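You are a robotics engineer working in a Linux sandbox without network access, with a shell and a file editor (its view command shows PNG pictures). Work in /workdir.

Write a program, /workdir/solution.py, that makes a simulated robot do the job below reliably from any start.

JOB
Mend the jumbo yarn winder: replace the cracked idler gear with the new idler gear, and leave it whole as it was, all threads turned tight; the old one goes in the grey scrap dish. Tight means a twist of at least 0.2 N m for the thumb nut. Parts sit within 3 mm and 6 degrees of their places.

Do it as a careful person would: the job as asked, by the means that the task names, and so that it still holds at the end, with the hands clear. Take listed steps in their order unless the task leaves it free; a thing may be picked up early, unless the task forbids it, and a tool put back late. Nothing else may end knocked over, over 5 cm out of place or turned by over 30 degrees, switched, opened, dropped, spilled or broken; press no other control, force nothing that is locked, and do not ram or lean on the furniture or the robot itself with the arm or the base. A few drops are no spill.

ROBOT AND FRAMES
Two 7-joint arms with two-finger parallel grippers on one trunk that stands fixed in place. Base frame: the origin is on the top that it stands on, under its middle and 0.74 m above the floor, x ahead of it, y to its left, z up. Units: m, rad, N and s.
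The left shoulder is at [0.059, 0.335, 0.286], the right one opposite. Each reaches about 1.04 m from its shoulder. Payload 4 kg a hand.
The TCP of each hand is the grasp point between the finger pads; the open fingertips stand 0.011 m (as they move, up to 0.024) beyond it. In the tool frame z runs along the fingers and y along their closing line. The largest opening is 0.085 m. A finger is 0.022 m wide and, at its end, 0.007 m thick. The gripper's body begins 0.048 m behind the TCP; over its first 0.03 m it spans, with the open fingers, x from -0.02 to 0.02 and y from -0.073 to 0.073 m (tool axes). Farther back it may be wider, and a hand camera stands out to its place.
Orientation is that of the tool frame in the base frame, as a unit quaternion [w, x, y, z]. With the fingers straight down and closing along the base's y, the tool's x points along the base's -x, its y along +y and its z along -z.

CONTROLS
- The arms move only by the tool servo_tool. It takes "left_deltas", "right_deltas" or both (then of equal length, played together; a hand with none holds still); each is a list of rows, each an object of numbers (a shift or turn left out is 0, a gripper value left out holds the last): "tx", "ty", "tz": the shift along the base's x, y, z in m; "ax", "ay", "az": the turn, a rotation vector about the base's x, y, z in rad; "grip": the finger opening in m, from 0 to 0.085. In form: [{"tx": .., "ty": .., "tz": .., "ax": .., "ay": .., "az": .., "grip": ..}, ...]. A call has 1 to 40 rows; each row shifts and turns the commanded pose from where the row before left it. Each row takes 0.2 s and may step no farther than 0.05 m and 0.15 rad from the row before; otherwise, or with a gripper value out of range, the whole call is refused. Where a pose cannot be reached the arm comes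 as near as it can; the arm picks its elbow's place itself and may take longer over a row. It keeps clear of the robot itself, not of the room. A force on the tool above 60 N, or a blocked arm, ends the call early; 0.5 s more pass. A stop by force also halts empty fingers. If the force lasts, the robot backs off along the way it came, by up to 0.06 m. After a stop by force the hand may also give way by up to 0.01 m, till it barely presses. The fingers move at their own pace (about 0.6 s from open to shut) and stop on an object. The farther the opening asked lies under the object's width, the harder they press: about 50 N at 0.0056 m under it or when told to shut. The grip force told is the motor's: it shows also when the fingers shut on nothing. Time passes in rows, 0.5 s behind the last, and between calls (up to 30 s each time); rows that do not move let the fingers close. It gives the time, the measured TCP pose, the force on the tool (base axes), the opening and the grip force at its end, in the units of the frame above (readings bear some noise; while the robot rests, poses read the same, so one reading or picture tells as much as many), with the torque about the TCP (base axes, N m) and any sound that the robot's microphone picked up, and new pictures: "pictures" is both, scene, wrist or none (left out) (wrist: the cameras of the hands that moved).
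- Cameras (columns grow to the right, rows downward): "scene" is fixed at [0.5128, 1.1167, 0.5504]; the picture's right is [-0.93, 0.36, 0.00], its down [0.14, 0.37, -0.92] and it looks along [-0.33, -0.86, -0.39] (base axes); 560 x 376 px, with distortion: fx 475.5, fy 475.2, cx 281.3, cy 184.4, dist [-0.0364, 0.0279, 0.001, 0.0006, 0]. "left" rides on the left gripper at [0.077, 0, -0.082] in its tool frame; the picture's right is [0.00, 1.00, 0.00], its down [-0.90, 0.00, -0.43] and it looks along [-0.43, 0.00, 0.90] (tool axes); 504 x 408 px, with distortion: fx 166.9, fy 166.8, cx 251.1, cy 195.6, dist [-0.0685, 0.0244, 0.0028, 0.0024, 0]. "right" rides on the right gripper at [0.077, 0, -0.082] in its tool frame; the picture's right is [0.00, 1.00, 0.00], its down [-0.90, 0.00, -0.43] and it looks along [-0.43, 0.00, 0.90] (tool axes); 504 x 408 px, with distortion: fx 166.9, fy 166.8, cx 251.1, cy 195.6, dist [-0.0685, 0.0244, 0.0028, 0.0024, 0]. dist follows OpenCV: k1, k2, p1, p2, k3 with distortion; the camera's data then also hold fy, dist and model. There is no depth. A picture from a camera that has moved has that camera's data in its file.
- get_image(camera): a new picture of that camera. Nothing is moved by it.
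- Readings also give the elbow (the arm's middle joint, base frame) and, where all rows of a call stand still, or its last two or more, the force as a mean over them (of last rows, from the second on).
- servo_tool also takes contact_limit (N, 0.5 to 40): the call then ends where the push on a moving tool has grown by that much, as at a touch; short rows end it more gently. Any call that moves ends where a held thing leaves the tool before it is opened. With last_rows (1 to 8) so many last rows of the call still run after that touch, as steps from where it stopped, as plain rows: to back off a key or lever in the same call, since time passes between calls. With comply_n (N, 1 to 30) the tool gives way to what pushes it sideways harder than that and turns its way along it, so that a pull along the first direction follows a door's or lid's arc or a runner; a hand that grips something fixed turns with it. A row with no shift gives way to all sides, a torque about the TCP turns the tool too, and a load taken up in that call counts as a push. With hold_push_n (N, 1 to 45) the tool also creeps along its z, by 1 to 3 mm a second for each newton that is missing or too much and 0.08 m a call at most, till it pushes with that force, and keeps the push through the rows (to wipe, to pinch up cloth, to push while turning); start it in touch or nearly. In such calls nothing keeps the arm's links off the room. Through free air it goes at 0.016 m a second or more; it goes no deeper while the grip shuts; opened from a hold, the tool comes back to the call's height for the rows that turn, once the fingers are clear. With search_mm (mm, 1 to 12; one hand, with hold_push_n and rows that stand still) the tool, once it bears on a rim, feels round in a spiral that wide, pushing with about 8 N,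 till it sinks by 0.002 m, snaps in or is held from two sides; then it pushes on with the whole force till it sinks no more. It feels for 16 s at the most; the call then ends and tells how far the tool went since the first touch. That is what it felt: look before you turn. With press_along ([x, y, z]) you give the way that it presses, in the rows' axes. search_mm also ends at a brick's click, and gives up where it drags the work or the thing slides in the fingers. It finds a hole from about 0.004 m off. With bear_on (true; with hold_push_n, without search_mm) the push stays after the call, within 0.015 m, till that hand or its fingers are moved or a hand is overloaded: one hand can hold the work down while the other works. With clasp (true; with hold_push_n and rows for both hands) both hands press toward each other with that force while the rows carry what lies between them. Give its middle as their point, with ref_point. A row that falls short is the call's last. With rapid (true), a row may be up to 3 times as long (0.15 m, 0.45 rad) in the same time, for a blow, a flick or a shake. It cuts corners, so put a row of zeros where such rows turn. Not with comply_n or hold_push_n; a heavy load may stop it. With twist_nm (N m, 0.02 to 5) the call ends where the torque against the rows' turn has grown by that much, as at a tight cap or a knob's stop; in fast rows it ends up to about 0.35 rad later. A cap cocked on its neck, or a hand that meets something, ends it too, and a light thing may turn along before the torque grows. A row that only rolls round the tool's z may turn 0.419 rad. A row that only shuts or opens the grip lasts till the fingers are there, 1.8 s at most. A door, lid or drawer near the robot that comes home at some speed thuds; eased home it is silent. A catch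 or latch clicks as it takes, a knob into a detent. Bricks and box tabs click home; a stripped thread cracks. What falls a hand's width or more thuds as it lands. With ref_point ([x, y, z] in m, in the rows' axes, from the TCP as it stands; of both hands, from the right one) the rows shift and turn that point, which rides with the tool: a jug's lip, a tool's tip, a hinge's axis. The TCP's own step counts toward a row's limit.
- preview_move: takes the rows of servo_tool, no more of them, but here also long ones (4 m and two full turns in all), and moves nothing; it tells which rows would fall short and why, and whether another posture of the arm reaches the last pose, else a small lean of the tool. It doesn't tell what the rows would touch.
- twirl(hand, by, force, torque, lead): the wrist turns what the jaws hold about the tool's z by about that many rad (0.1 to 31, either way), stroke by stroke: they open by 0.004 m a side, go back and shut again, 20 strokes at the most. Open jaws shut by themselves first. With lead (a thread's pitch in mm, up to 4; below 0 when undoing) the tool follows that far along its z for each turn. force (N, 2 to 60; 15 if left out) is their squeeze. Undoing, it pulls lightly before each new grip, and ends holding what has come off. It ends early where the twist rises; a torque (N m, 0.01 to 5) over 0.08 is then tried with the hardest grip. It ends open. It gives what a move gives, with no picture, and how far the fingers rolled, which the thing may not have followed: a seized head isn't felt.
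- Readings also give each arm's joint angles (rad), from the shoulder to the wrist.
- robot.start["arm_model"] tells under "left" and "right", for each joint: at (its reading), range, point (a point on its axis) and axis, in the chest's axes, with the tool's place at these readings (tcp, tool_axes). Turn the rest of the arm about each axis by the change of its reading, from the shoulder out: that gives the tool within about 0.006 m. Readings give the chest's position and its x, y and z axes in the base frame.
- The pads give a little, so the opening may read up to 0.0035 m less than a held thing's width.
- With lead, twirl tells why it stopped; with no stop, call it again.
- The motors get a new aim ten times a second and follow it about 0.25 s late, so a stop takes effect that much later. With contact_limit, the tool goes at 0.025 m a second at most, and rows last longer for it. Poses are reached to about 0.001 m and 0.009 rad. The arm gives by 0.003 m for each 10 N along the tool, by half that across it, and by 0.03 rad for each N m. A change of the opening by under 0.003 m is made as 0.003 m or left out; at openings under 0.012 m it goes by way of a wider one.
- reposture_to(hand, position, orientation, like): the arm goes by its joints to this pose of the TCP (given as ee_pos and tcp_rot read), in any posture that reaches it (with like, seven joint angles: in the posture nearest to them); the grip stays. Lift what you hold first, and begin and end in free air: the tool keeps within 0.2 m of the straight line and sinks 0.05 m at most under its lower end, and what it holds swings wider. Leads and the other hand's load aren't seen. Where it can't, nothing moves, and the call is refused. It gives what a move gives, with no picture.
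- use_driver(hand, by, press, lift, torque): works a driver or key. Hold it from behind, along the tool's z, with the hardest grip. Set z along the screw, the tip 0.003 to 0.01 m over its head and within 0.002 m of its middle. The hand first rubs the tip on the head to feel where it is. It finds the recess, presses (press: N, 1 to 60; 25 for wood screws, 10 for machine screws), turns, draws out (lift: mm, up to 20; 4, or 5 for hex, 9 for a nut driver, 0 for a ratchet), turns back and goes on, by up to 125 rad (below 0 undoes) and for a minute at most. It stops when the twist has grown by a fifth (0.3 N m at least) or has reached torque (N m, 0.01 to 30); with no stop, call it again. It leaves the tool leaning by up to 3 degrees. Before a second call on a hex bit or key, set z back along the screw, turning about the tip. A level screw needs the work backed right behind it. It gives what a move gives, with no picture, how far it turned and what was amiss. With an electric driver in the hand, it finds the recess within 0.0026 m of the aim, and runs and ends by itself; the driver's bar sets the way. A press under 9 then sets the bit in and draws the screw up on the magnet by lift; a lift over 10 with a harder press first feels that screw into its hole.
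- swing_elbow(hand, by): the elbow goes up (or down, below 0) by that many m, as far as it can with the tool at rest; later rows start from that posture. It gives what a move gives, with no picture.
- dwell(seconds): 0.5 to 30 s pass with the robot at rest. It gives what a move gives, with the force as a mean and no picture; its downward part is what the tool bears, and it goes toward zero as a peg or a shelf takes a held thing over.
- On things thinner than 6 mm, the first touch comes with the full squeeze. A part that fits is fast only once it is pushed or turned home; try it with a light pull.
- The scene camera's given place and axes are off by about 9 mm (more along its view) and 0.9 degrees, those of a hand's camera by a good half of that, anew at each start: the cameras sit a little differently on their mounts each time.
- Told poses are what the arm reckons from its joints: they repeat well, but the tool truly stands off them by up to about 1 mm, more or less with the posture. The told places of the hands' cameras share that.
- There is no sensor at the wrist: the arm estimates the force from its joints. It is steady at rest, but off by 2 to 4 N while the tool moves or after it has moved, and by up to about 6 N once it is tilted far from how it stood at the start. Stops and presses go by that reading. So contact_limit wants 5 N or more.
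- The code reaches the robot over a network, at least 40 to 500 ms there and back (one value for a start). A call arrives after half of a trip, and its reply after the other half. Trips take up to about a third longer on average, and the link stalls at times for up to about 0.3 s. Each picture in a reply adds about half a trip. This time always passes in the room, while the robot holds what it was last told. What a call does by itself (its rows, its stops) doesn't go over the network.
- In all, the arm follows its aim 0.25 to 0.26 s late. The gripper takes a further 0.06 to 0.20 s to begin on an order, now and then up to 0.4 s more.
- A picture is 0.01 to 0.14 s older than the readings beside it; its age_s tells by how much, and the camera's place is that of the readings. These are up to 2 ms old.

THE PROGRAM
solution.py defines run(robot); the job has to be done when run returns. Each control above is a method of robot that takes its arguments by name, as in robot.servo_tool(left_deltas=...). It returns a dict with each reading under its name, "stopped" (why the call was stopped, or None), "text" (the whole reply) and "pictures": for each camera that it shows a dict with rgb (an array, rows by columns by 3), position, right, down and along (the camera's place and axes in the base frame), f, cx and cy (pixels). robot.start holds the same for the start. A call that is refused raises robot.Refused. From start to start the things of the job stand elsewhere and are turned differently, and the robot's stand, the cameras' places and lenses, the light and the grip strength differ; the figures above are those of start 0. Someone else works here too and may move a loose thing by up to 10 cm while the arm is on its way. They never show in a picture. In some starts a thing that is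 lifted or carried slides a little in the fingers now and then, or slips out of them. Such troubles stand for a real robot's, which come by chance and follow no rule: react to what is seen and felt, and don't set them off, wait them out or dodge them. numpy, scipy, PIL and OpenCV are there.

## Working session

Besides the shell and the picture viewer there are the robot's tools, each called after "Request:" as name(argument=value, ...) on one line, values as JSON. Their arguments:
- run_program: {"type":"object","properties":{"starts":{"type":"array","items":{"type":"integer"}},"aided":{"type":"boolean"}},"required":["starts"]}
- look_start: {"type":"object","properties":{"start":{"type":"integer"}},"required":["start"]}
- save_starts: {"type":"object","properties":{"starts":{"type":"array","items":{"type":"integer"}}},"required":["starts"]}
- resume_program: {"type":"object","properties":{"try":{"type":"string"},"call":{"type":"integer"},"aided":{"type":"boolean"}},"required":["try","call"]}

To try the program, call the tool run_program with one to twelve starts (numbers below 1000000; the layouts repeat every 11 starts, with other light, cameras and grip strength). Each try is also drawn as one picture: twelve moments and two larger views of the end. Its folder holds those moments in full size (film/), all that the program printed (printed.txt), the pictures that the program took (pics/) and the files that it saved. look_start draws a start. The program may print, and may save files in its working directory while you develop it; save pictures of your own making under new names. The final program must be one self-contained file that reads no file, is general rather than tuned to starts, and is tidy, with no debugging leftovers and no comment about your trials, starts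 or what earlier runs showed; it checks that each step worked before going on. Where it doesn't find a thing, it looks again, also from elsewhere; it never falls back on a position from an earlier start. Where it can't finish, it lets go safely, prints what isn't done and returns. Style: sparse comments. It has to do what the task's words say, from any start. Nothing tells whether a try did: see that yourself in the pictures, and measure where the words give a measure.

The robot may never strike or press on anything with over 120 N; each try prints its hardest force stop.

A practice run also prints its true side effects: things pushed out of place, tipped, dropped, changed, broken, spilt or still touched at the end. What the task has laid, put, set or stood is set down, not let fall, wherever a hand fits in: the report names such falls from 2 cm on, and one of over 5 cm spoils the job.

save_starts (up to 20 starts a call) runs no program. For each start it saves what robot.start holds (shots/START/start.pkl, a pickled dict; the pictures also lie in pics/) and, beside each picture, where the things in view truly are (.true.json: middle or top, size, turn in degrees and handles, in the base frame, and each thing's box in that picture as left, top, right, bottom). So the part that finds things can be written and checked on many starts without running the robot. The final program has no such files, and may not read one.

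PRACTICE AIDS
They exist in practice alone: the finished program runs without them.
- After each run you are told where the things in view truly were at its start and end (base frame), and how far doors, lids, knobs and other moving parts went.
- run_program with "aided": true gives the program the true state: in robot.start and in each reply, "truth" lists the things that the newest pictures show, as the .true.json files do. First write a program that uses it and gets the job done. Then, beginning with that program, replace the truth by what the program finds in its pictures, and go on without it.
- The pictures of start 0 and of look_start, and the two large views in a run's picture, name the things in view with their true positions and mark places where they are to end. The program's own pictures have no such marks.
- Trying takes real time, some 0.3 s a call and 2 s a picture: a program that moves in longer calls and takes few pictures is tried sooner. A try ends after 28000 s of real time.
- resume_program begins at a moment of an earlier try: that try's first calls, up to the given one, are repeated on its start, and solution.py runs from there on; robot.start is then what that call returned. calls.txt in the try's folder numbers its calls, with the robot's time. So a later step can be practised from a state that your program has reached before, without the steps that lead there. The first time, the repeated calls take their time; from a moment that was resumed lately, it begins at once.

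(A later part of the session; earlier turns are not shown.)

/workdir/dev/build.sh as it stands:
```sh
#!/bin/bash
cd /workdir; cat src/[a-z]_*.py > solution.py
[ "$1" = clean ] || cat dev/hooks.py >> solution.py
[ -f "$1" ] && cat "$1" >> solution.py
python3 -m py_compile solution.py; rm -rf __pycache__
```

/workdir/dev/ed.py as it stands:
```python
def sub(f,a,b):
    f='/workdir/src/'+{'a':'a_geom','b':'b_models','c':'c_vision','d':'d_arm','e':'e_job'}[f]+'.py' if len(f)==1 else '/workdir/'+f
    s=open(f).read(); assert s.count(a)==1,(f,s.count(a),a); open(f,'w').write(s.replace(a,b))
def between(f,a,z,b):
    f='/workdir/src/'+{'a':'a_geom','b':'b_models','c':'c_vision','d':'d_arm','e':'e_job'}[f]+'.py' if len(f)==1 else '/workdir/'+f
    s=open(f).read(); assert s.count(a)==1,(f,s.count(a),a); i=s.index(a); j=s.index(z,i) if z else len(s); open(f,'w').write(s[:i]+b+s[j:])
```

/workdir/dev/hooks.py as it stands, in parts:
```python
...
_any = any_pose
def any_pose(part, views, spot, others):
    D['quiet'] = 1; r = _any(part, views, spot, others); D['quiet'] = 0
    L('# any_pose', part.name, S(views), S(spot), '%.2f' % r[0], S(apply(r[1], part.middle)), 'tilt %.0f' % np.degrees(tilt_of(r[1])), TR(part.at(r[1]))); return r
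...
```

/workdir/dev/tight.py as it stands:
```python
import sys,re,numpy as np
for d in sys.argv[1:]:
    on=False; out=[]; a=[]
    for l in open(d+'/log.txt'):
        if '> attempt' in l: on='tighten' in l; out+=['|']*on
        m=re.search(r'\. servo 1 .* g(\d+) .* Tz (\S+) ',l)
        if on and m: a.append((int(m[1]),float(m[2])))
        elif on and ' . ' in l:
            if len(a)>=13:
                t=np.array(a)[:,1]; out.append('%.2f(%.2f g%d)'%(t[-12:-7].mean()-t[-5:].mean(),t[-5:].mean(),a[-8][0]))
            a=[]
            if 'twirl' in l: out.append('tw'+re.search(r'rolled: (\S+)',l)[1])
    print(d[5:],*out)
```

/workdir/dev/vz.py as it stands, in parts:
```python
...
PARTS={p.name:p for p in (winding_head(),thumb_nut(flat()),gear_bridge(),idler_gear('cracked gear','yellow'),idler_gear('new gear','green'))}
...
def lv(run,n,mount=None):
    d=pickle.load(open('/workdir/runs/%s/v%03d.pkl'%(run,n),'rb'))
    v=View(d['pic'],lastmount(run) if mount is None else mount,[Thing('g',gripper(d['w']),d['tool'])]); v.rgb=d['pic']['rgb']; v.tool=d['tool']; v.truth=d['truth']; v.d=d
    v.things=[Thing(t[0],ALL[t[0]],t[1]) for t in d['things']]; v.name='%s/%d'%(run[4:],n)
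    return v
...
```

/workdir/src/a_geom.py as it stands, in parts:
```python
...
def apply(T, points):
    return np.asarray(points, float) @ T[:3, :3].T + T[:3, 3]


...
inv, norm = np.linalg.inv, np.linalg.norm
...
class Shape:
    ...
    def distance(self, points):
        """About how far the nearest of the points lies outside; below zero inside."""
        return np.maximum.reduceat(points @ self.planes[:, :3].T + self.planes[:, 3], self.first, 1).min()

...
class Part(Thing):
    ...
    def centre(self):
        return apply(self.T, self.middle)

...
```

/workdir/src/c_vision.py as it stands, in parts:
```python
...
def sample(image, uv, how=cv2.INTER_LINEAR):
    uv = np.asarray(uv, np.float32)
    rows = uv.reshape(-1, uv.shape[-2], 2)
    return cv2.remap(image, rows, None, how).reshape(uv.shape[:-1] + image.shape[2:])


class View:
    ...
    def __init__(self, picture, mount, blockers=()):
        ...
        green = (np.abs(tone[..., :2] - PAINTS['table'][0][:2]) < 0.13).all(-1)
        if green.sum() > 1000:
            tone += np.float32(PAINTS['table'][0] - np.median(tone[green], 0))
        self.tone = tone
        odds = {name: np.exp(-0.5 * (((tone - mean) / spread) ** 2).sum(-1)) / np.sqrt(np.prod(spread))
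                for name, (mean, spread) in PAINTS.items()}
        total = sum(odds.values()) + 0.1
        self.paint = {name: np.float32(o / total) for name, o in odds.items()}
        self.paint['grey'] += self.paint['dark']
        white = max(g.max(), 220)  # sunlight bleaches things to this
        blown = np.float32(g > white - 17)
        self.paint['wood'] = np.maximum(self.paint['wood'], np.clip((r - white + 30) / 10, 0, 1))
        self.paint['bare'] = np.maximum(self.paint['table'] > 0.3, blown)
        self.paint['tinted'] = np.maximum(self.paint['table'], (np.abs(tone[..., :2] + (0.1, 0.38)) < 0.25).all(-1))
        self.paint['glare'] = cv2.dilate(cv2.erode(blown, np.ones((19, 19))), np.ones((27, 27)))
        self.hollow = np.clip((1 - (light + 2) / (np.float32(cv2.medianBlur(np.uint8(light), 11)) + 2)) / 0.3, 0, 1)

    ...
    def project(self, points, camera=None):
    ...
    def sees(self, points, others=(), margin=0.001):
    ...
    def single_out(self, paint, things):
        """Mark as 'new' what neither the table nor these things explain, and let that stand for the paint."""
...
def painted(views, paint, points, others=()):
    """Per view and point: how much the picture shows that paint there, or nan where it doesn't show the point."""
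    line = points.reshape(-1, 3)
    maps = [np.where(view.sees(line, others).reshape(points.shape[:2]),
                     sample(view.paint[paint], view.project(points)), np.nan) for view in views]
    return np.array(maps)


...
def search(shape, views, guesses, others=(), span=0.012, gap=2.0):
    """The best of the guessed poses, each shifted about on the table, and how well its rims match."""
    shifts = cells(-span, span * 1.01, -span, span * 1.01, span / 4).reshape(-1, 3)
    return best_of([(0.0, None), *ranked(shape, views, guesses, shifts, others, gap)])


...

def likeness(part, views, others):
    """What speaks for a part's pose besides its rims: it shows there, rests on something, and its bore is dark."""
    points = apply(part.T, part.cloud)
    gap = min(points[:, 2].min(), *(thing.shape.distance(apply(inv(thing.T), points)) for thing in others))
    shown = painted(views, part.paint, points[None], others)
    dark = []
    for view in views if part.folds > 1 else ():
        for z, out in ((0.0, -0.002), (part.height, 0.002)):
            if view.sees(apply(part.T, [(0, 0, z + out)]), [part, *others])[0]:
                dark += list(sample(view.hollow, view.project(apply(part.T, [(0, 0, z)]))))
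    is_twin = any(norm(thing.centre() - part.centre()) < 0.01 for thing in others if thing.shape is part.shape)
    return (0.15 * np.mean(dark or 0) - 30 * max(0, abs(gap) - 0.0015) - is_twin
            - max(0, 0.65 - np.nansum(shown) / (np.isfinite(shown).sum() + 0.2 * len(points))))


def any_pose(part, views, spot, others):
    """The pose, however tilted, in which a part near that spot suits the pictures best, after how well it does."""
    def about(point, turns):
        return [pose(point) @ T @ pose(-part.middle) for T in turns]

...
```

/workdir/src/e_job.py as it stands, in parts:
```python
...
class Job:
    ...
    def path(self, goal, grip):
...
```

```bash
cd /workdir && cat > dev/_e.py <<'EOF'
from ed import *
sub('c', "        self.paint['grey'] += self.paint['dark']\n", "        self.paint['grey'] += self.paint['dark']\n        self.paint['truly green'] = self.paint['green']\n")
between('c', "def likeness(part, views, others):", "def any_pose(", '''def likeness(part, views, others):
    """What speaks for a part's pose besides its rims: it shows there, rests on something, and its bore is dark."""
    def share(paint):
        shown = painted(views, paint, points[None], others)
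        return np.nansum(shown) / (np.isfinite(shown).sum() + 0.2 * len(points))

    points, dark = apply(part.T, part.cloud), []
    gap = min(points[:, 2].min(), *(thing.shape.distance(apply(inv(thing.T), points)) for thing in others))
    for view in views if part.folds > 1 else ():
        for z, out in ((0.0, -0.002), (part.height, 0.002)):
            if view.sees(apply(part.T, [(0, 0, z + out)]), [part, *others])[0]:
                dark += list(sample(view.hollow, view.project(apply(part.T, [(0, 0, z)]))))
    is_twin = any(norm(thing.centre() - part.centre()) < 0.01 for thing in others if thing.shape is part.shape)
    wrong_colour = max(0, (share('truly green') - 0.2) * (-3 if part.paint == 'green' else 3))
    return (0.15 * np.mean(dark or 0) - 30 * max(0, abs(gap) - 0.0015) - max(0, 0.65 - share(part.paint))
            - is_twin - wrong_colour)


''')
EOF
dev/py dev/_e.py; grep -l "locate new gear" runs/*/log.txt | wc -l; ls dev/*.py | tr '\n' ' '; cat dev/hooks.py
```

```text
13
dev/_e.py dev/_t.py dev/anytest.py dev/base.py dev/carry.py dev/dish.py dev/ed.py dev/elbow.py dev/exp1.py dev/exp2.py dev/exp3.py dev/exp4.py dev/final_046.py dev/final_056.py dev/fw.py dev/fw2.py dev/fw3.py dev/fw4.py dev/geo.py dev/geofit.py dev/gl.py dev/gl2.py dev/gr.py dev/hooks.py dev/hw.py dev/ins.py dev/ins2.py dev/kin.py dev/loc.py dev/m2.py dev/m3.py dev/maps.py dev/models0.py dev/mont.py dev/moved.py dev/odd.py dev/offjob.py dev/op.py dev/peek.py dev/pull.py dev/pull2.py dev/qplot.py dev/rec.py dev/rec2.py dev/refit.py dev/resume.py dev/sheet.py dev/st.py dev/t1.py dev/t2.py dev/t3.py dev/tight.py dev/track.py dev/truth.py dev/v.py dev/vz.py dev/x_thread.py dev/x_true.py 

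# ======== dev hooks
import pickle, sys, traceback, time as _time
cv2.setNumThreads(1)
D = dict(n=0, depth=0, t=0.0, truth=[], job=None, calls=0, reply=None)
_log = open('log.txt', 'w')
def L(*a):
    _log.write('%6.1f c%d %s%s\n' % (D['t'], D['calls'], '  ' * D['depth'], ' '.join(str(x) for x in a))); _log.flush()
def P(T):
    if T is None: return 'None'
    up = T[2, 2] > 0
    return '(%.1f %.1f %.1f y%.1f t%.1f)' % (*(T[:3, 3] * 1e3), np.degrees(yaw_of(T) if up else tool_yaw(T)), np.degrees(tilt_of(T if up else T @ UPSIDE_DOWN)))
def S(x):
    if isinstance(x, Thing): return x.name
    if isinstance(x, np.ndarray) and x.shape == (4, 4): return P(x)
    if isinstance(x, np.ndarray): return str(x.round(4))
    if isinstance(x, View): return 'v%s' % getattr(x, 'n', '')
    if isinstance(x, (list, tuple)): return '[' + ','.join(S(y) for y in x[:5]) + (',..' if len(x) > 5 else '') + ']'
    if isinstance(x, float): return '%.4g' % x
    if callable(x): return x.__name__
    return str(x)
class Spy:
    def __init__(s, r): s.r = r; s.start = r.start; s.Refused = r.Refused
    def __getattr__(s, name):
        def call(**k):
            rep = getattr(s.r, name)(**k); D['calls'] += 1; D['t'] = rep.get('time', D['t'])
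            if rep.get('truth'): D['truth'] = rep['truth']
            if name == 'get_image': D['pic'] = rep
            else:
                D['reply'] = rep
                h = k.get('hand') or ('left' if 'left_deltas' in k else 'right')
                T = pose(rep[h + '_ee_pos'], Rotation.from_quat(np.roll(rep[h + '_tcp_rot'], -1)).as_rotvec())
                txt = ' | '.join(l for l in rep['text'].split('\n') if not l.startswith(('left_', 'right_', 'chest', 'time', 'picture')) and 'joints allow' not in l)
                rows = k.get(h + '_deltas', [])
                L('.', name[:5], len(rows), {a: b for a, b in k.items() if not a.endswith('deltas') and a != 'hand'} or '', P(T), 'w%.1f' % (1e3 * rep[h + '_gripper_width']), 'g%.0f' % rep[h + '_grip_force'], 'F', rep[h + '_ft_force'], 'Tz', rep[h + '_wrist_torque'][2], 'q', np.round(rep[h + '_joint angles'], 2).tolist(), 'ez%.2f' % rep[h + '_elbow'][2], txt)
            return rep
        return call
SEEN = set()
_look = Arm.look
def look(self):
    v = _look(self); v.n = D['n']; D['n'] += 1; j = D['job']
    pickle.dump(dict(pic=D['pic']['pictures'][self.hand], tool=v.tool, w=self.opening, mount=self.mount.copy(), truth=D['pic'].get('truth'), t=D['t'],
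                     things=[(t.name, t.T, getattr(t, 'seated', None)) for t in j.things()], held=j.held and j.held.name, hold=j.hold), open('v%03d.pkl' % v.n, 'wb'))
    L('look', v.n, P(v.tool))
    for t in j.things():
        c = [x for x in D['pic'].get('truth') or [] if x['name'] == NAMES.get(t.name) and 'centre' in x]
        if not c: continue
        T = v.tool @ j.hold if t is j.held and j.hold is not None else t.T
        m = apply(T, (t.shape.corners.max(0) + t.shape.corners.min(0)) / 2)
        x = min(c, key=lambda x: norm(m - x['centre'])); d = (x['centre'] - m) * 1e3
        if t.name == 'thumb nut' and len(c) == 1 and min(j.nuts, key=lambda n: norm(n.T[:3, 3] - x['centre'])) is not t: continue
        key = (id(t), tuple((d / 3).round()))
        if t.name not in ('crank', 'spindle') and (norm(d) > (2.5 if t is j.held else 5) or abs(x['tilt'] - np.degrees(tilt_of(T))) > 3) and key not in SEEN:
            SEEN.add(key); L('# OFF', t.name, 'held' if t is j.held else '', d.round(1), 'tool', (d @ v.tool[:3, :3]).round(1), 'tilt', x['tilt'], 'believed %.0f' % np.degrees(tilt_of(T)), 'v%d' % v.n)
    return v
Arm.look = look
NAMES = {'winding head': 'winding head', 'thumb nut': 'thumb nut', 'gear bridge': 'gear bridge', 'cracked gear': 'cracked idler gear', 'new gear': 'idler gear', 'scrap dish': 'grey scrap dish', 'crank': 'crank wheel', 'spindle': 'spindle gear'}
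def TR(t):
    c = [x for x in D['truth'] if x['name'] == NAMES.get(t.name) and 'centre' in x]
    if not c or t.T is None: return ''
    m = apply(t.T, (t.shape.corners.max(0) + t.shape.corners.min(0)) / 2)
    x = min(c, key=lambda x: norm(m - x['centre']))
    return 'TRUE d=%s y%.0f t%.0f' % (((m - x['centre']) * 1e3).round(1), x['yaw'], x['tilt'])
_fit = fit
def fit(things, views, *a, **k):
    b = P(things[0].T); r = _fit(things, views, *a, **k)
    if not D.get('quiet'): L('fit', things[0].name, S(views), b, '->', P(things[0].T), 'share %.2f' % r, TR(things[0]), 'mount %s' % (views[0].mount * 1e3).round(1) if k.get('calibrate') else '')
    return r
_search = search
def search(*a, **k):
    r = _search(*a, **k); L('search', len(a[2]), '%.2f' % r[0], P(r[1])); return r
_any = any_pose
def any_pose(part, views, spot, others):
    D['quiet'] = 1; r = _any(part, views, spot, others); D['quiet'] = 0
    L('# any_pose', part.name, S(views), S(spot), '%.2f' % r[0], S(apply(r[1], part.middle)), 'tilt %.0f' % np.degrees(tilt_of(r[1])), TR(part.at(r[1]))); return r
_path = Job.path
def path(self, goal, grip):
    p = _path(self, goal, grip)
    if self.held:
        c = np.array([(T @ self.hold)[:3, 3] for T in p]); L('# carry', self.held.name, 'len %.0f top %.0f rows %d' % (1e3 * norm(np.diff(c, axis=0), axis=1).sum(), 1e3 * c[:, 2].max(), len(p)))
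    return p
Job.path = path
def trace(name, f):
    def g(self, *a, **k):
        L('>', name, *[S(x) for x in a], k or ''); D['depth'] += 1
        if name == 'attempt': save(self)
        try: r = f(self, *a, **k)
        except BaseException as e: L('!!', name, repr(e)); raise
        finally: D['depth'] -= 1
        if r is not None: L('<', name, S(r), ('hold ' + S((self.hold[:3, 3] * 1e3).round(1)) + S(np.degrees(rotvec(self.hold @ UPSIDE_DOWN @ flat(yaw=-yaw_of(self.hold @ UPSIDE_DOWN))).round(1)))) if name == 'sight' and self.held else '')
        if name == 'plan_rescue': L('# plan lean %.0f pitch %.0f width %.0f land %.0f strain %.1f' % (np.degrees(lean_of(a[0].T @ r[0])), np.degrees(lean_of(r[0])), r[1] * 1e3, np.degrees(tilt_of(landing(a[0], r[0], hand_cloud(r[1]))[1])), self.arm.strain(a[0].T @ r[0])))
        if name == 'sight' and self.slid: L('# slid')
        return r
    g.__name__ = name
    return g
def state(j):
    ts = (j.frame, j.crank, j.spindle, j.dish, *j.parts)
    return dict(top=np.packbits(j.bench.top), clutter=np.float16(j.bench.clutter), things=[(t.T, t.seated, getattr(t, 'seat', None)) for t in ts], hand=j.arm and j.arm.hand, mount=j.arm and j.arm.mount, step=D['step'], calls=D['calls'], see=__import__('zlib').compress(np.uint8(j.bench.see_through.clip(0, 2)).tobytes()), scrapped=j.scrapped, tight=[n in j.tight for n in j.nuts], flags=(j.surveyed, j.measured), lost=j.lost and j.parts.index(j.lost), held=bool(j.held))
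def save(j):
    pickle.dump(state(j), open('ck%02d.pkl' % D['step'], 'wb')); L('# step', D['step'], 'call', D['calls']); D['step'] += 1
D['step'] = 0
for _n, _f in list(vars(Job).items()):
    if callable(_f) and _n not in ('__init__', 'things', 'move', 'grasps', 'steps_left', 'ways', 'work', 'travel', 'over_stud', 'lifts', 'path', 'suits_seat', 'seen_at', 'is_scrapped', 'fit_held', 'lookouts', 'lose', 'winder_guesses'): setattr(Job, _n, trace(_n, _f))
_init = Job.__init__
def init(self, robot): D['job'] = self; _init(self, robot)
Job.__init__ = init
_run = run
def run(robot):
    pickle.dump(robot.start, open('start.pkl', 'wb'))
    try: _run(Spy(robot))
    finally: L('end', traceback.format_exc()); print('t', D['t'], 'looks', D['n'])
```

```bash
cd /workdir && cat > dev/_t.py <<'EOF'
from vz import *
import re
for r in sorted(glob.glob('/workdir/runs/0*')):
    run=os.path.basename(r)
    if not os.path.exists(r+'/log.txt'): continue
    L=[l for l in open(r+'/log.txt') if '# any_pose new gear' in l]
    if not L: continue
    m=re.search(r'\[(v[\dv,]+)\] \[[^\]]*\] (\S+) \[([^\]]*)\]',L[-1])
    try: vs=[lv(run,int(n[1:])) for n in m[1].split(',')]
    except Exception as e: print(run,'skip'); continue
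    part=PARTS['new gear']; spot=np.array(m[3].split(),float)
    others=[t for t in vs[0].things if t.name!='new gear']
    for v in vs: v.single_out('green',others)
    sc,T=any_pose(part,vs,spot,others)
    pts=apply(T,part.cloud); sh=painted(vs,'truly green',pts[None],others)
    print(run,m[2],'now %.2f'%sc,'green %.2f'%(np.nansum(sh)/(np.isfinite(sh).sum()+.2*len(pts))))
EOF
time dev/py dev/_t.py 2>&1 | tail -20
```

```text
026_start19 0.93 now 1.03 green 0.86
028_start105 0.98 now 1.07 green 0.86
029_start113 1.01 now 1.02 green 0.85
029_start115 1.03 now 1.08 green 0.87
029_start116 1.05 now 1.15 green 0.87
029_start118 0.91 now 0.98 green 0.87
032_start138 1.09 now 1.08 green 0.87
032_start139 1.02 now 1.02 green 0.87
042_start404 1.04 now 1.04 green 0.86
043_start413 1.09 now 1.09 green 0.87
063_start2067 1.03 now 1.02 green 0.84
063_start327 0.17 now -0.17 green 0.01
066_start327 1.03 now 1.02 green 0.84
real	0m54.640s
user	0m54.524s
sys	0m0.116s
```

```bash
cd /workdir && dev/build.sh && dev/py -c "import solution" && echo ok
```

```text
ok
```

Request:
run_program(starts=[312,600,601,602,603,604,605,606,607,608,609,610], aided=true)

```text
start 312: the program ran to its end; ended at 898 s after 419 calls; force stops 0; side effects: none; picture: runs/069_start312/film.png
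truly, at the start (base frame, m): crank wheel middle [0.22, 0.45, 0.054], turned 90.0 degrees; spindle gear middle [0.22, 0.583, 0.05], turned 108.0 degrees; idler gear middle [0.352, 0.373, 0.014], turned 50.0 degrees; gear bridge middle [0.22, 0.561, 0.055], turned 90.0 degrees; winding head middle [0.22, 0.584, 0.125], turned 108.0 degrees; axle cap middle [0.22, 0.45, 0.051], turned 90.0 degrees; thumb nut middle [0.27, 0.537, 0.068], turned 90.0 degrees; thumb nut middle [0.17, 0.537, 0.068], turned 90.0 degrees; cracked idler gear middle [0.218, 0.537, 0.035], turned 90.0 degrees; grey scrap dish top [0.274, 0.214, 0.003], turned -145.0 degrees
truly, at the end (base frame, m): crank wheel middle [0.22, 0.45, 0.054], turned 90.0 degrees; idler gear middle [0.22, 0.536, 0.035], turned -48.0 degrees; gear bridge middle [0.22, 0.561, 0.055], turned 90.0 degrees; winding head middle [0.22, 0.584, 0.125], turned 107.0 degrees; axle cap middle [0.22, 0.45, 0.051], turned 90.0 degrees; thumb nut middle [0.27, 0.537, 0.068], turned 123.0 degrees; thumb nut middle [0.17, 0.537, 0.068], turned -151.0 degrees; cracked idler gear middle [0.267, 0.217, 0.018], turned 95.0 degrees; grey scrap dish top [0.274, 0.214, 0.003], turned -145.0 degrees; grey scrap dish middle [0.274, 0.214, 0.011], turned -145.0 degrees; folded orange t-shirt middle [0.204, -0.143, 0.052], turned 90.0 degrees; folded orange t-shirt middle [0.202, -0.15, 0.031], turned 91.0 degrees; folded orange t-shirt middle [0.214, -0.144, 0.01], turned 89.0 degrees; winder leaflet middle [-0.151, 0.438, 0.133], turned 99.0 degrees
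t 896.6 looks 58

start 600: the program ran to its end; ended at 894 s after 418 calls; force stops 0; side effects: none; picture: runs/069_start600/film.png
truly, at the start (base frame, m): crank wheel middle [0.22, 0.45, 0.054], turned 90.0 degrees; spindle gear middle [0.22, 0.583, 0.05], turned 108.0 degrees; idler gear middle [0.306, 0.287, 0.014], turned 43.0 degrees; gear bridge middle [0.22, 0.561, 0.055], turned 90.0 degrees; winding head middle [0.22, 0.584, 0.125], turned 108.0 degrees; axle cap middle [0.22, 0.45, 0.051], turned 90.0 degrees; thumb nut middle [0.27, 0.537, 0.068], turned 90.0 degrees; thumb nut middle [0.17, 0.537, 0.068], turned 90.0 degrees; cracked idler gear middle [0.218, 0.537, 0.035], turned 90.0 degrees; grey scrap dish top [0.172, 0.227, 0.003], turned -93.0 degrees; folded orange t-shirt middle [0.204, -0.143, 0.052], turned 90.0 degrees
truly, at the end (base frame, m): crank wheel middle [0.22, 0.45, 0.054], turned 90.0 degrees; spindle gear middle [0.22, 0.583, 0.05], turned 108.0 degrees; idler gear middle [0.22, 0.537, 0.035], turned -48.0 degrees; gear bridge middle [0.22, 0.561, 0.055], turned 90.0 degrees; winding head middle [0.22, 0.583, 0.125], turned 107.0 degrees; axle cap middle [0.22, 0.45, 0.051], turned 90.0 degrees; thumb nut middle [0.27, 0.537, 0.068], turned -172.0 degrees; thumb nut middle [0.17, 0.537, 0.068], turned -63.0 degrees; cracked idler gear middle [0.174, 0.225, 0.018], turned 82.0 degrees; grey scrap dish top [0.172, 0.227, 0.003], turned -93.0 degrees; grey scrap dish middle [0.172, 0.227, 0.011], turned -93.0 degrees; winder leaflet middle [-0.159, 0.457, 0.133], turned 81.0 degrees; folded orange t-shirt middle [0.204, -0.143, 0.052], turned 90.0 degrees; folded orange t-shirt middle [0.202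, -0.15, 0.031], turned 91.0 degrees; folded orange t-shirt middle [0.214, -0.144, 0.01], turned 89.0 degrees
t 892.5 looks 58

start 601: the program ran to its end; ended at 866 s after 434 calls; force stops 0; side effects: none; picture: runs/069_start601/film.png
truly, at the start (base frame, m): crank wheel middle [0.47, 0.1, 0.054], turned 90.0 degrees; spindle gear middle [0.47, 0.233, 0.05], turned 108.0 degrees; idler gear middle [0.493, -0.068, 0.014], turned 147.0 degrees; gear bridge middle [0.47, 0.211, 0.055], turned 90.0 degrees; winding head middle [0.47, 0.234, 0.125], turned 108.0 degrees; axle cap middle [0.47, 0.1, 0.051], turned 90.0 degrees; thumb nut middle [0.52, 0.187, 0.068], turned 90.0 degrees; thumb nut middle [0.42, 0.187, 0.068], turned 90.0 degrees; cracked idler gear middle [0.468, 0.187, 0.035], turned 90.0 degrees; grey scrap dish top [0.47, -0.19, 0.003], turned 90.0 degrees; winder leaflet middle [0.187, 0.025, 0.133], turned 98.0 degrees; grey scrap dish middle [0.47, -0.19, 0.011], turned 90.0 degrees
truly, at the end (base frame, m): crank wheel middle [0.47, 0.1, 0.054], turned 90.0 degrees; idler gear middle [0.47, 0.187, 0.035], turned 90.0 degrees; gear bridge middle [0.47, 0.211, 0.055], turned 90.0 degrees; winding head middle [0.47, 0.234, 0.125], turned 108.0 degrees; axle cap middle [0.47, 0.1, 0.051], turned 90.0 degrees; thumb nut middle [0.52, 0.187, 0.068], turned -142.0 degrees; thumb nut middle [0.42, 0.187, 0.068], turned -169.0 degrees; cracked idler gear middle [0.465, -0.184, 0.018], turned 71.0 degrees; grey scrap dish top [0.47, -0.19, 0.003], turned 90.0 degrees; grey scrap dish middle [0.47, -0.19, 0.011], turned 90.0 degrees; winder leaflet middle [0.187, 0.025, 0.133], turned 98.0 degrees; folded orange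 t-shirt middle [0.454, -0.493, 0.052], turned 90.0 degrees; folded orange t-shirt middle [0.452, -0.5, 0.031], turned 91.0 degrees; folded orange t-shirt middle [0.464, -0.494, 0.01], turned 89.0 degrees
t 864.6 looks 66

start 602: the program ran to its end; ended at 1123 s after 487 calls; force stops 0; side effects: none; picture: runs/069_start602/film.png
truly, at the start (base frame, m): crank wheel middle [0.22, 0.45, 0.054], turned 90.0 degrees; spindle gear middle [0.22, 0.583, 0.05], turned 108.0 degrees; idler gear middle [0.166, 0.276, 0.014], turned -75.0 degrees; gear bridge middle [0.22, 0.561, 0.055], turned 90.0 degrees; winding head middle [0.22, 0.584, 0.125], turned 108.0 degrees; axle cap middle [0.22, 0.45, 0.051], turned 90.0 degrees; thumb nut middle [0.27, 0.537, 0.068], turned 90.0 degrees; thumb nut middle [0.17, 0.537, 0.068], turned 90.0 degrees; cracked idler gear middle [0.218, 0.537, 0.035], turned 90.0 degrees; grey scrap dish top [0.22, 0.16, 0.003], turned 90.0 degrees
truly, at the end (base frame, m): crank wheel middle [0.22, 0.45, 0.054], turned 90.0 degrees; idler gear middle [0.22, 0.537, 0.035], turned 91.0 degrees; gear bridge middle [0.22, 0.561, 0.055], turned 90.0 degrees; winding head middle [0.22, 0.584, 0.125], turned 104.0 degrees; axle cap middle [0.22, 0.45, 0.051], turned 90.0 degrees; thumb nut middle [0.27, 0.537, 0.068], turned 94.0 degrees; thumb nut middle [0.17, 0.537, 0.068], turned 30.0 degrees; cracked idler gear middle [0.219, 0.16, 0.018], turned 75.0 degrees; grey scrap dish top [0.22, 0.16, 0.003], turned 90.0 degrees; grey scrap dish middle [0.22, 0.16, 0.011], turned 90.0 degrees; folded orange t-shirt middle [0.204, -0.143, 0.052], turned 90.0 degrees; folded orange t-shirt middle [0.202, -0.15, 0.031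], turned 91.0 degrees; folded orange t-shirt middle [0.214, -0.144, 0.01], turned 89.0 degrees
t 1120.1 looks 76

start 603: the program ran to its end; ended at 1241 s after 503 calls; force stops 0; side effects: none; picture: runs/069_start603/film.png
truly, at the start (base frame, m): crank wheel middle [0.22, 0.45, 0.054], turned 90.0 degrees; spindle gear middle [0.22, 0.583, 0.05], turned 108.0 degrees; idler gear middle [0.291, 0.29, 0.014], turned -136.0 degrees; gear bridge middle [0.22, 0.561, 0.055], turned 90.0 degrees; winding head middle [0.22, 0.584, 0.125], turned 108.0 degrees; axle cap middle [0.22, 0.45, 0.051], turned 90.0 degrees; thumb nut middle [0.27, 0.537, 0.068], turned 90.0 degrees; thumb nut middle [0.17, 0.537, 0.068], turned 90.0 degrees; cracked idler gear middle [0.218, 0.537, 0.035], turned 90.0 degrees; grey scrap dish top [0.22, 0.16, 0.003], turned 90.0 degrees
truly, at the end (base frame, m): crank wheel middle [0.22, 0.45, 0.054], turned 90.0 degrees; spindle gear middle [0.22, 0.583, 0.05], turned 107.0 degrees; idler gear middle [0.22, 0.537, 0.035], turned 145.0 degrees; gear bridge middle [0.22, 0.561, 0.055], turned 90.0 degrees; winding head middle [0.22, 0.584, 0.125], turned 106.0 degrees; axle cap middle [0.22, 0.45, 0.051], turned 90.0 degrees; thumb nut middle [0.27, 0.537, 0.068], turned -147.0 degrees; thumb nut middle [0.17, 0.537, 0.068], turned -130.0 degrees; cracked idler gear middle [0.219, 0.159, 0.018], turned 77.0 degrees; grey scrap dish top [0.22, 0.16, 0.003], turned 90.0 degrees; grey scrap dish middle [0.22, 0.16, 0.011], turned 90.0 degrees; folded orange t-shirt middle [0.204, -0.143, 0.052], turned 90.0 degrees; folded orange t-shirt middle [0.202, -0.15, 0.031], turned 91.0 degrees; folded orange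 t-shirt middle [0.214, -0.144, 0.01], turned 89.0 degrees; winder leaflet middle [-0.155, 0.395, 0.133], turned 97.0 degrees
t 1237.6 looks 79

start 604: the program ran to its end; ended at 1019 s after 432 calls; force stops 0; side effects: none; picture: runs/069_start604/film.png
truly, at the start (base frame, m): crank wheel middle [0.47, 0.1, 0.054], turned 90.0 degrees; spindle gear middle [0.47, 0.233, 0.05], turned 108.0 degrees; idler gear middle [0.363, -0.069, 0.014], turned -135.0 degrees; gear bridge middle [0.47, 0.211, 0.055], turned 90.0 degrees; winding head middle [0.47, 0.234, 0.125], turned 108.0 degrees; axle cap middle [0.47, 0.1, 0.051], turned 90.0 degrees; thumb nut middle [0.52, 0.187, 0.068], turned 90.0 degrees; thumb nut middle [0.42, 0.187, 0.068], turned 90.0 degrees; cracked idler gear middle [0.468, 0.187, 0.035], turned 90.0 degrees; grey scrap dish top [0.47, -0.19, 0.003], turned 90.0 degrees; winder leaflet middle [0.177, -0.051, 0.133], turned 85.0 degrees; grey scrap dish middle [0.47, -0.19, 0.011], turned 90.0 degrees
truly, at the end (base frame, m): crank wheel middle [0.47, 0.1, 0.054], turned 90.0 degrees; idler gear middle [0.47, 0.187, 0.035], turned 173.0 degrees; gear bridge middle [0.47, 0.211, 0.055], turned 90.0 degrees; winding head middle [0.47, 0.233, 0.125], turned 107.0 degrees; axle cap middle [0.47, 0.1, 0.051], turned 90.0 degrees; thumb nut middle [0.52, 0.187, 0.068], turned -138.0 degrees; thumb nut middle [0.42, 0.187, 0.068], turned 165.0 degrees; cracked idler gear middle [0.469, -0.189, 0.018], turned 71.0 degrees; grey scrap dish top [0.47, -0.19, 0.003], turned 90.0 degrees; grey scrap dish middle [0.47, -0.19, 0.011], turned 90.0 degrees; winder leaflet middle [0.177, -0.051, 0.133], turned 85.0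 degrees; folded orange t-shirt middle [0.454, -0.493, 0.052], turned 90.0 degrees; folded orange t-shirt middle [0.452, -0.5, 0.031], turned 91.0 degrees; folded orange t-shirt middle [0.464, -0.494, 0.01], turned 89.0 degrees
t 1018.7 looks 58

start 605: the program ran to its end; ended at 1201 s after 510 calls; force stops 0; side effects: none; picture: runs/069_start605/film.png
truly, at the start (base frame, m): crank wheel middle [0.22, 0.45, 0.054], turned 90.0 degrees; spindle gear middle [0.22, 0.583, 0.05], turned 108.0 degrees; idler gear middle [0.165, 0.298, 0.014], turned -140.0 degrees; gear bridge middle [0.22, 0.561, 0.055], turned 90.0 degrees; winding head middle [0.22, 0.584, 0.125], turned 108.0 degrees; axle cap middle [0.22, 0.45, 0.051], turned 90.0 degrees; thumb nut middle [0.27, 0.537, 0.068], turned 90.0 degrees; thumb nut middle [0.17, 0.537, 0.068], turned 90.0 degrees; cracked idler gear middle [0.218, 0.537, 0.035], turned 90.0 degrees; grey scrap dish top [0.22, 0.16, 0.003], turned 90.0 degrees; folded orange t-shirt middle [0.204, -0.143, 0.052], turned 90.0 degrees; grey scrap dish middle [0.22, 0.16, 0.011], turned 90.0 degrees; folded orange t-shirt middle [0.202, -0.15, 0.031], turned 91.0 degrees; folded orange t-shirt middle [0.214, -0.144, 0.01], turned 89.0 degrees
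truly, at the end (base frame, m): crank wheel middle [0.22, 0.45, 0.054], turned 90.0 degrees; spindle gear middle [0.22, 0.583, 0.05], turned 107.0 degrees; idler gear middle [0.22, 0.537, 0.035], turned 117.0 degrees; gear bridge middle [0.22, 0.561, 0.055], turned 90.0 degrees; winding head middle [0.219, 0.584, 0.125], turned 107.0 degrees; axle cap middle [0.22, 0.45, 0.051], turned 90.0 degrees; thumb nut middle [0.27, 0.537, 0.068], turned 58.0 degrees; thumb nut middle [0.17, 0.537, 0.068], turned -151.0 degrees; cracked idler gear middle [0.219, 0.16, 0.018], turned 76.0 degrees; grey scrap dish top [0.22, 0.16, 0.003], turned 90.0 degrees; grey scrap dish middle [0.22, 0.16, 0.011], turned 90.0 degrees; folded orange t-shirt middle [0.204, -0.143, 0.052], turned 90.0 degrees; folded orange t-shirt middle [0.202, -0.15, 0.031], turned 91.0 degrees; folded orange t-shirt middle [0.214, -0.144, 0.01], turned 89.0 degrees; winder leaflet middle [-0.19, 0.371, 0.133], turned 86.0 degrees
t 1198.2 looks 78

start 606: the program ran to its end; ended at 1206 s after 512 calls; force stops 0; side effects: none; picture: runs/069_start606/film.png
truly, at the start (base frame, m): crank wheel middle [0.198, -0.368, 0.054], turned -45.0 degrees; spindle gear middle [0.292, -0.462, 0.05], turned -27.0 degrees; idler gear middle [0.43, -0.353, 0.014], turned 147.0 degrees; gear bridge middle [0.277, -0.446, 0.055], turned -45.0 degrees; winding head middle [0.293, -0.462, 0.125], turned -27.0 degrees; axle cap middle [0.198, -0.368, 0.051], turned -45.0 degrees; thumb nut middle [0.224, -0.464, 0.068], turned -45.0 degrees; thumb nut middle [0.295, -0.393, 0.068], turned -45.0 degrees; cracked idler gear middle [0.261, -0.428, 0.035], turned -45.0 degrees; grey scrap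 dish top [0.11, -0.169, 0.003], turned 128.0 degrees; winder leaflet middle [0.379, 0.018, 0.133], turned -38.0 degrees
truly, at the end (base frame, m): crank wheel middle [0.198, -0.368, 0.054], turned -44.0 degrees; spindle gear middle [0.292, -0.462, 0.05], turned -27.0 degrees; idler gear middle [0.26, -0.429, 0.035], turned 92.0 degrees; gear bridge middle [0.277, -0.446, 0.055], turned -45.0 degrees; winding head middle [0.293, -0.462, 0.125], turned -27.0 degrees; axle cap middle [0.198, -0.368, 0.051], turned -45.0 degrees; thumb nut middle [0.224, -0.464, 0.068], turned -13.0 degrees; thumb nut middle [0.295, -0.393, 0.068], turned 87.0 degrees; cracked idler gear middle [0.11, -0.167, 0.018], turned 57.0 degrees; grey scrap dish top [0.11, -0.169, 0.003], turned 128.0 degrees; grey scrap dish middle [0.11, -0.169, 0.011], turned 128.0 degrees; winder leaflet middle [0.379, 0.018, 0.133], turned -38.0 degrees; folded orange t-shirt middle [-0.21, 0.063, 0.052], turned -45.0 degrees; folded orange t-shirt middle [-0.213, 0.069, 0.031], turned -44.0 degrees; folded orange t-shirt middle [-0.218, 0.056, 0.01], turned -46.0 degrees
t 1203.4 looks 86

start 607: the program ran to its end; ended at 906 s after 418 calls; force stops 0; side effects: none; picture: runs/069_start607/film.png
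truly, at the start (base frame, m): crank wheel middle [0.22, 0.45, 0.054], turned 90.0 degrees; spindle gear middle [0.22, 0.583, 0.05], turned 108.0 degrees; idler gear middle [0.332, 0.287, 0.014], turned -119.0 degrees; gear bridge middle [0.22, 0.561, 0.055], turned 90.0 degrees; winding head middle [0.22, 0.584, 0.125], turned 108.0 degrees; axle cap middle [0.22, 0.45, 0.051], turned 90.0 degrees; thumb nut middle [0.27, 0.537, 0.068], turned 90.0 degrees; thumb nut middle [0.17, 0.537, 0.068], turned 90.0 degrees; cracked idler gear middle [0.218, 0.537, 0.035], turned 90.0 degrees; grey scrap dish top [0.202, 0.264, 0.003], turned 173.0 degrees
truly, at the end (base frame, m): crank wheel middle [0.22, 0.45, 0.054], turned 90.0 degrees; spindle gear middle [0.22, 0.583, 0.05], turned 107.0 degrees; idler gear middle [0.219, 0.537, 0.035], turned 146.0 degrees; gear bridge middle [0.22, 0.561, 0.055], turned 90.0 degrees; winding head middle [0.22, 0.584, 0.125], turned 107.0 degrees; axle cap middle [0.22, 0.45, 0.051], turned 90.0 degrees; thumb nut middle [0.27, 0.537, 0.068], turned 127.0 degrees; thumb nut middle [0.17, 0.537, 0.068], turned -156.0 degrees; cracked idler gear middle [0.206, 0.264, 0.018], turned 98.0 degrees; grey scrap dish top [0.202, 0.264, 0.003], turned 173.0 degrees; grey scrap dish middle [0.202, 0.264, 0.011], turned 173.0 degrees; winder leaflet middle [-0.139, 0.387, 0.133], turned 95.0 degrees; folded orange t-shirt middle [0.204, -0.143, 0.052], turned 90.0 degrees; folded orange t-shirt middle [0.202, -0.15, 0.031], turned 91.0 degrees
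t 903.9 looks 58

start 608: the program ran to its end; ended at 1079 s after 469 calls; force stops 0; side effects: none; picture: runs/069_start608/film.png
truly, at the start (base frame, m): crank wheel middle [0.47, 0.1, 0.054], turned 90.0 degrees; spindle gear middle [0.47, 0.233, 0.05], turned 108.0 degrees; idler gear middle [0.353, -0.029, 0.014], turned 66.0 degrees; gear bridge middle [0.47, 0.211, 0.055], turned 90.0 degrees; winding head middle [0.47, 0.234, 0.125], turned 108.0 degrees; axle cap middle [0.47, 0.1, 0.051], turned 90.0 degrees; thumb nut middle [0.52, 0.187, 0.068], turned 90.0 degrees; thumb nut middle [0.42, 0.187, 0.068], turned 90.0 degrees; cracked idler gear middle [0.468, 0.187, 0.035], turned 90.0 degrees; grey scrap dish top [0.47, -0.19, 0.003], turned 90.0 degrees; winder leaflet middle [0.159, -0.019, 0.133], turned 90.0 degrees; grey scrap dish middle [0.47, -0.19, 0.011], turned 90.0 degrees
truly, at the end (base frame, m): crank wheel middle [0.47, 0.1, 0.054], turned 90.0 degrees; idler gear middle [0.471, 0.187, 0.035], turned 35.0 degrees; gear bridge middle [0.47, 0.211, 0.055], turned 90.0 degrees; winding head middle [0.47, 0.234, 0.125], turned 106.0 degrees; axle cap middle [0.47, 0.1, 0.051], turned 90.0 degrees; thumb nut middle [0.52, 0.187, 0.068], turned 174.0 degrees; thumb nut middle [0.42, 0.187, 0.068], turned -165.0 degrees; cracked idler gear middle [0.47, -0.189, 0.018], turned 71.0 degrees; grey scrap dish top [0.47, -0.19, 0.003], turned 90.0 degrees; grey scrap dish middle [0.47, -0.19, 0.011], turned 90.0 degrees; winder leaflet middle [0.159, -0.019, 0.133], turned 90.0 degrees; folded orange t-shirt middle [0.454, -0.493, 0.052], turned 90.0 degrees; folded orange t-shirt middle [0.452, -0.5, 0.031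], turned 91.0 degrees; folded orange t-shirt middle [0.464, -0.494, 0.01], turned 89.0 degrees
solution.py:1286: RuntimeWarning: Mean of empty slice.
  return norm(now - then, axis=1).mean()
  ret = ret.dtype.type(ret / rcount)
t 1077.3 looks 77

start 609: the program ran to its end; ended at 958 s after 453 calls; force stops 0; side effects: none; picture: runs/069_start609/film.png
truly, at the start (base frame, m): crank wheel middle [0.22, 0.45, 0.054], turned 90.0 degrees; idler gear middle [0.352, 0.373, 0.014], turned 50.0 degrees; gear bridge middle [0.22, 0.561, 0.055], turned 90.0 degrees; winding head middle [0.22, 0.584, 0.125], turned 108.0 degrees; axle cap middle [0.22, 0.45, 0.051], turned 90.0 degrees; thumb nut middle [0.27, 0.537, 0.068], turned 90.0 degrees; thumb nut middle [0.17, 0.537, 0.068], turned 90.0 degrees; cracked idler gear middle [0.218, 0.537, 0.035], turned 90.0 degrees; grey scrap dish top [0.274, 0.214, 0.003], turned -145.0 degrees; folded orange t-shirt middle [0.204, -0.143, 0.052], turned 90.0 degrees; grey scrap dish middle [0.274, 0.214, 0.011], turned -145.0 degrees; folded orange t-shirt middle [0.202, -0.15, 0.031], turned 91.0 degrees
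truly, at the end (base frame, m): crank wheel middle [0.22, 0.45, 0.054], turned 90.0 degrees; idler gear middle [0.22, 0.537, 0.035], turned -49.0 degrees; gear bridge middle [0.22, 0.561, 0.055], turned 90.0 degrees; winding head middle [0.22, 0.584, 0.125], turned 107.0 degrees; axle cap middle [0.22, 0.45, 0.051], turned 90.0 degrees; thumb nut middle [0.27, 0.537, 0.068], turned -149.0 degrees; thumb nut middle [0.17, 0.537, 0.068], turned -155.0 degrees; cracked idler gear middle [0.273, 0.215, 0.018], turned 94.0 degrees; grey scrap dish top [0.274, 0.214, 0.003], turned -145.0 degrees; grey scrap dish middle [0.274, 0.214, 0.011], turned -145.0 degrees
t 958.3 looks 68

start 610: the program ran to its end; ended at 856 s after 408 calls; force stops 0; side effects: none; picture: runs/069_start610/film.png
truly, at the start (base frame, m): crank wheel middle [0.47, 0.1, 0.054], turned 90.0 degrees; spindle gear middle [0.47, 0.233, 0.05], turned 108.0 degrees; idler gear middle [0.422, -0.06, 0.014], turned 81.0 degrees; gear bridge middle [0.47, 0.211, 0.055], turned 90.0 degrees; winding head middle [0.47, 0.234, 0.125], turned 108.0 degrees; axle cap middle [0.47, 0.1, 0.051], turned 90.0 degrees; thumb nut middle [0.52, 0.187, 0.068], turned 90.0 degrees; thumb nut middle [0.42, 0.187, 0.068], turned 90.0 degrees; cracked idler gear middle [0.468, 0.187, 0.035], turned 90.0 degrees; grey scrap dish top [0.47, -0.19, 0.003], turned 90.0 degrees; winder leaflet middle [0.199, -0.017, 0.133], turned 102.0 degrees; grey scrap dish middle [0.47, -0.19, 0.011], turned 90.0 degrees
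truly, at the end (base frame, m): crank wheel middle [0.47, 0.1, 0.054], turned 90.0 degrees; idler gear middle [0.47, 0.187, 0.035], turned 34.0 degrees; gear bridge middle [0.47, 0.211, 0.055], turned 90.0 degrees; winding head middle [0.47, 0.234, 0.125], turned 109.0 degrees; axle cap middle [0.47, 0.1, 0.051], turned 90.0 degrees; thumb nut middle [0.52, 0.187, 0.068], turned -137.0 degrees; thumb nut middle [0.42, 0.187, 0.068], turned 105.0 degrees; cracked idler gear middle [0.468, -0.189, 0.018], turned 72.0 degrees; grey scrap dish top [0.47, -0.19, 0.003], turned 90.0 degrees; grey scrap dish middle [0.47, -0.19, 0.011], turned 90.0 degrees; winder leaflet middle [0.199, -0.017, 0.133], turned 102.0 degrees; folded orange t-shirt middle [0.454, -0.493, 0.052], turned 90.0 degrees; folded orange t-shirt middle [0.452, -0.5, 0.031], turned 91.0 degrees; folded orange t-shirt middle [0.464, -0.494, 0.01], turned 89.0 degrees
t 854.9 looks 58
```

```bash
cd /workdir; dev/py dev/rec2.py runs/069*; dev/py dev/tight.py runs/069* | tail -14; grep -l leant runs/069*/log.txt; grep -c thud runs/069*/log.txt | tr '\n' ' '
```

```text
== 069_start312 
== 069_start600 
== 069_start601 slid | c384!! aim_at_seat Anew() | slid | c387!! check_hold Anew() | slid
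== 069_start602 c200!! fetch Anew() | slid | c226!! aim_at_seat Anew() | slid | slid | c437!! aim_at_seat Anew() | slid
== 069_start603 slid | 
  c214 SLIP (117.2 802.9 36.0 y-33.7 t0.1) | c215!! ease Anew() | slid | c248!! aim_at_seat Anew() | slid | slid | c266!! aim_at_seat Anew() | slid | c269!! park Anew() | slid
== 069_start604 
== 069_start605 c198!! fetch Anew() | 
  c256 SLIP (146.1 778.9 39.6 y-164.6 t0.3) | c257!! gets_to Anew() | slid | c290!! aim_at_seat Anew() | slid
== 069_start606 
  c92 SLIP (271.2 -380.9 116.4 y103.7 t2.3) | c93!! gets_to Anew() | plan L10 P87 W27 >90 | c134!! park Anew() | plan L30 P57 W27 >9 strain 0.1 | c178!! park Anew()
== 069_start607 
== 069_start608 slid | c146!! check_hold Anew() | 
  c147 SLIP (526.3 378.8 39.8 y106.5 t0.2) | c148!! gets_to Anew() | 
  c182 SLIP (347.2 443.9 45.6 y-95.9 t0.2) | c183!! gets_to Anew() | retry | slid | c329!! aim_at_seat Anew() | slid
== 069_start609 c218!! confirm Anew()
== 069_start610 
069_start312 | 0.33(0.03 g43) | 0.27(-0.02 g43)
069_start600 | 0.26(0.01 g42) | 0.33(-0.01 g41)
069_start601 | 0.25(-0.10 g43) | 0.35(-0.08 g43)
069_start602 | 0.35(0.04 g47) | 0.41(0.13 g47)
069_start603 | 0.29(0.01 g43) | 0.18(0.08 g43) 0.23(0.09 g43)
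069_start604 | 0.19(-0.02 g43) 0.26(-0.05 g43) | 0.34(-0.17 g42)
069_start605 | 0.39(-0.01 g50) | 0.15(0.03 g50) 0.34(-0.22 g50)
069_start606 | 0.33(-0.05 g44) | 0.28(0.07 g44)
069_start607 | 0.42(-0.02 g48) | 0.30(-0.04 g48)
069_start608 | 0.31(-0.04 g37) | 0.36(-0.04 g37)
069_start609 | 0.28(0.22 g50) | 0.20(0.30 g50)
069_start610 | 0.25(-0.03 g50) | 0.41(-0.14 g50)
runs/069_start312/log.txt:0 runs/069_start600/log.txt:0 runs/069_start601/log.txt:0 runs/069_start602/log.txt:0 runs/069_start603/log.txt:0 runs/069_start604/log.txt:0 runs/069_start605/log.txt:0 runs/069_start606/log.txt:0 runs/069_start607/log.txt:0 runs/069_start608/log.txt:0 runs/069_start609/log.txt:0 runs/069_start610/log.txt:0 
```

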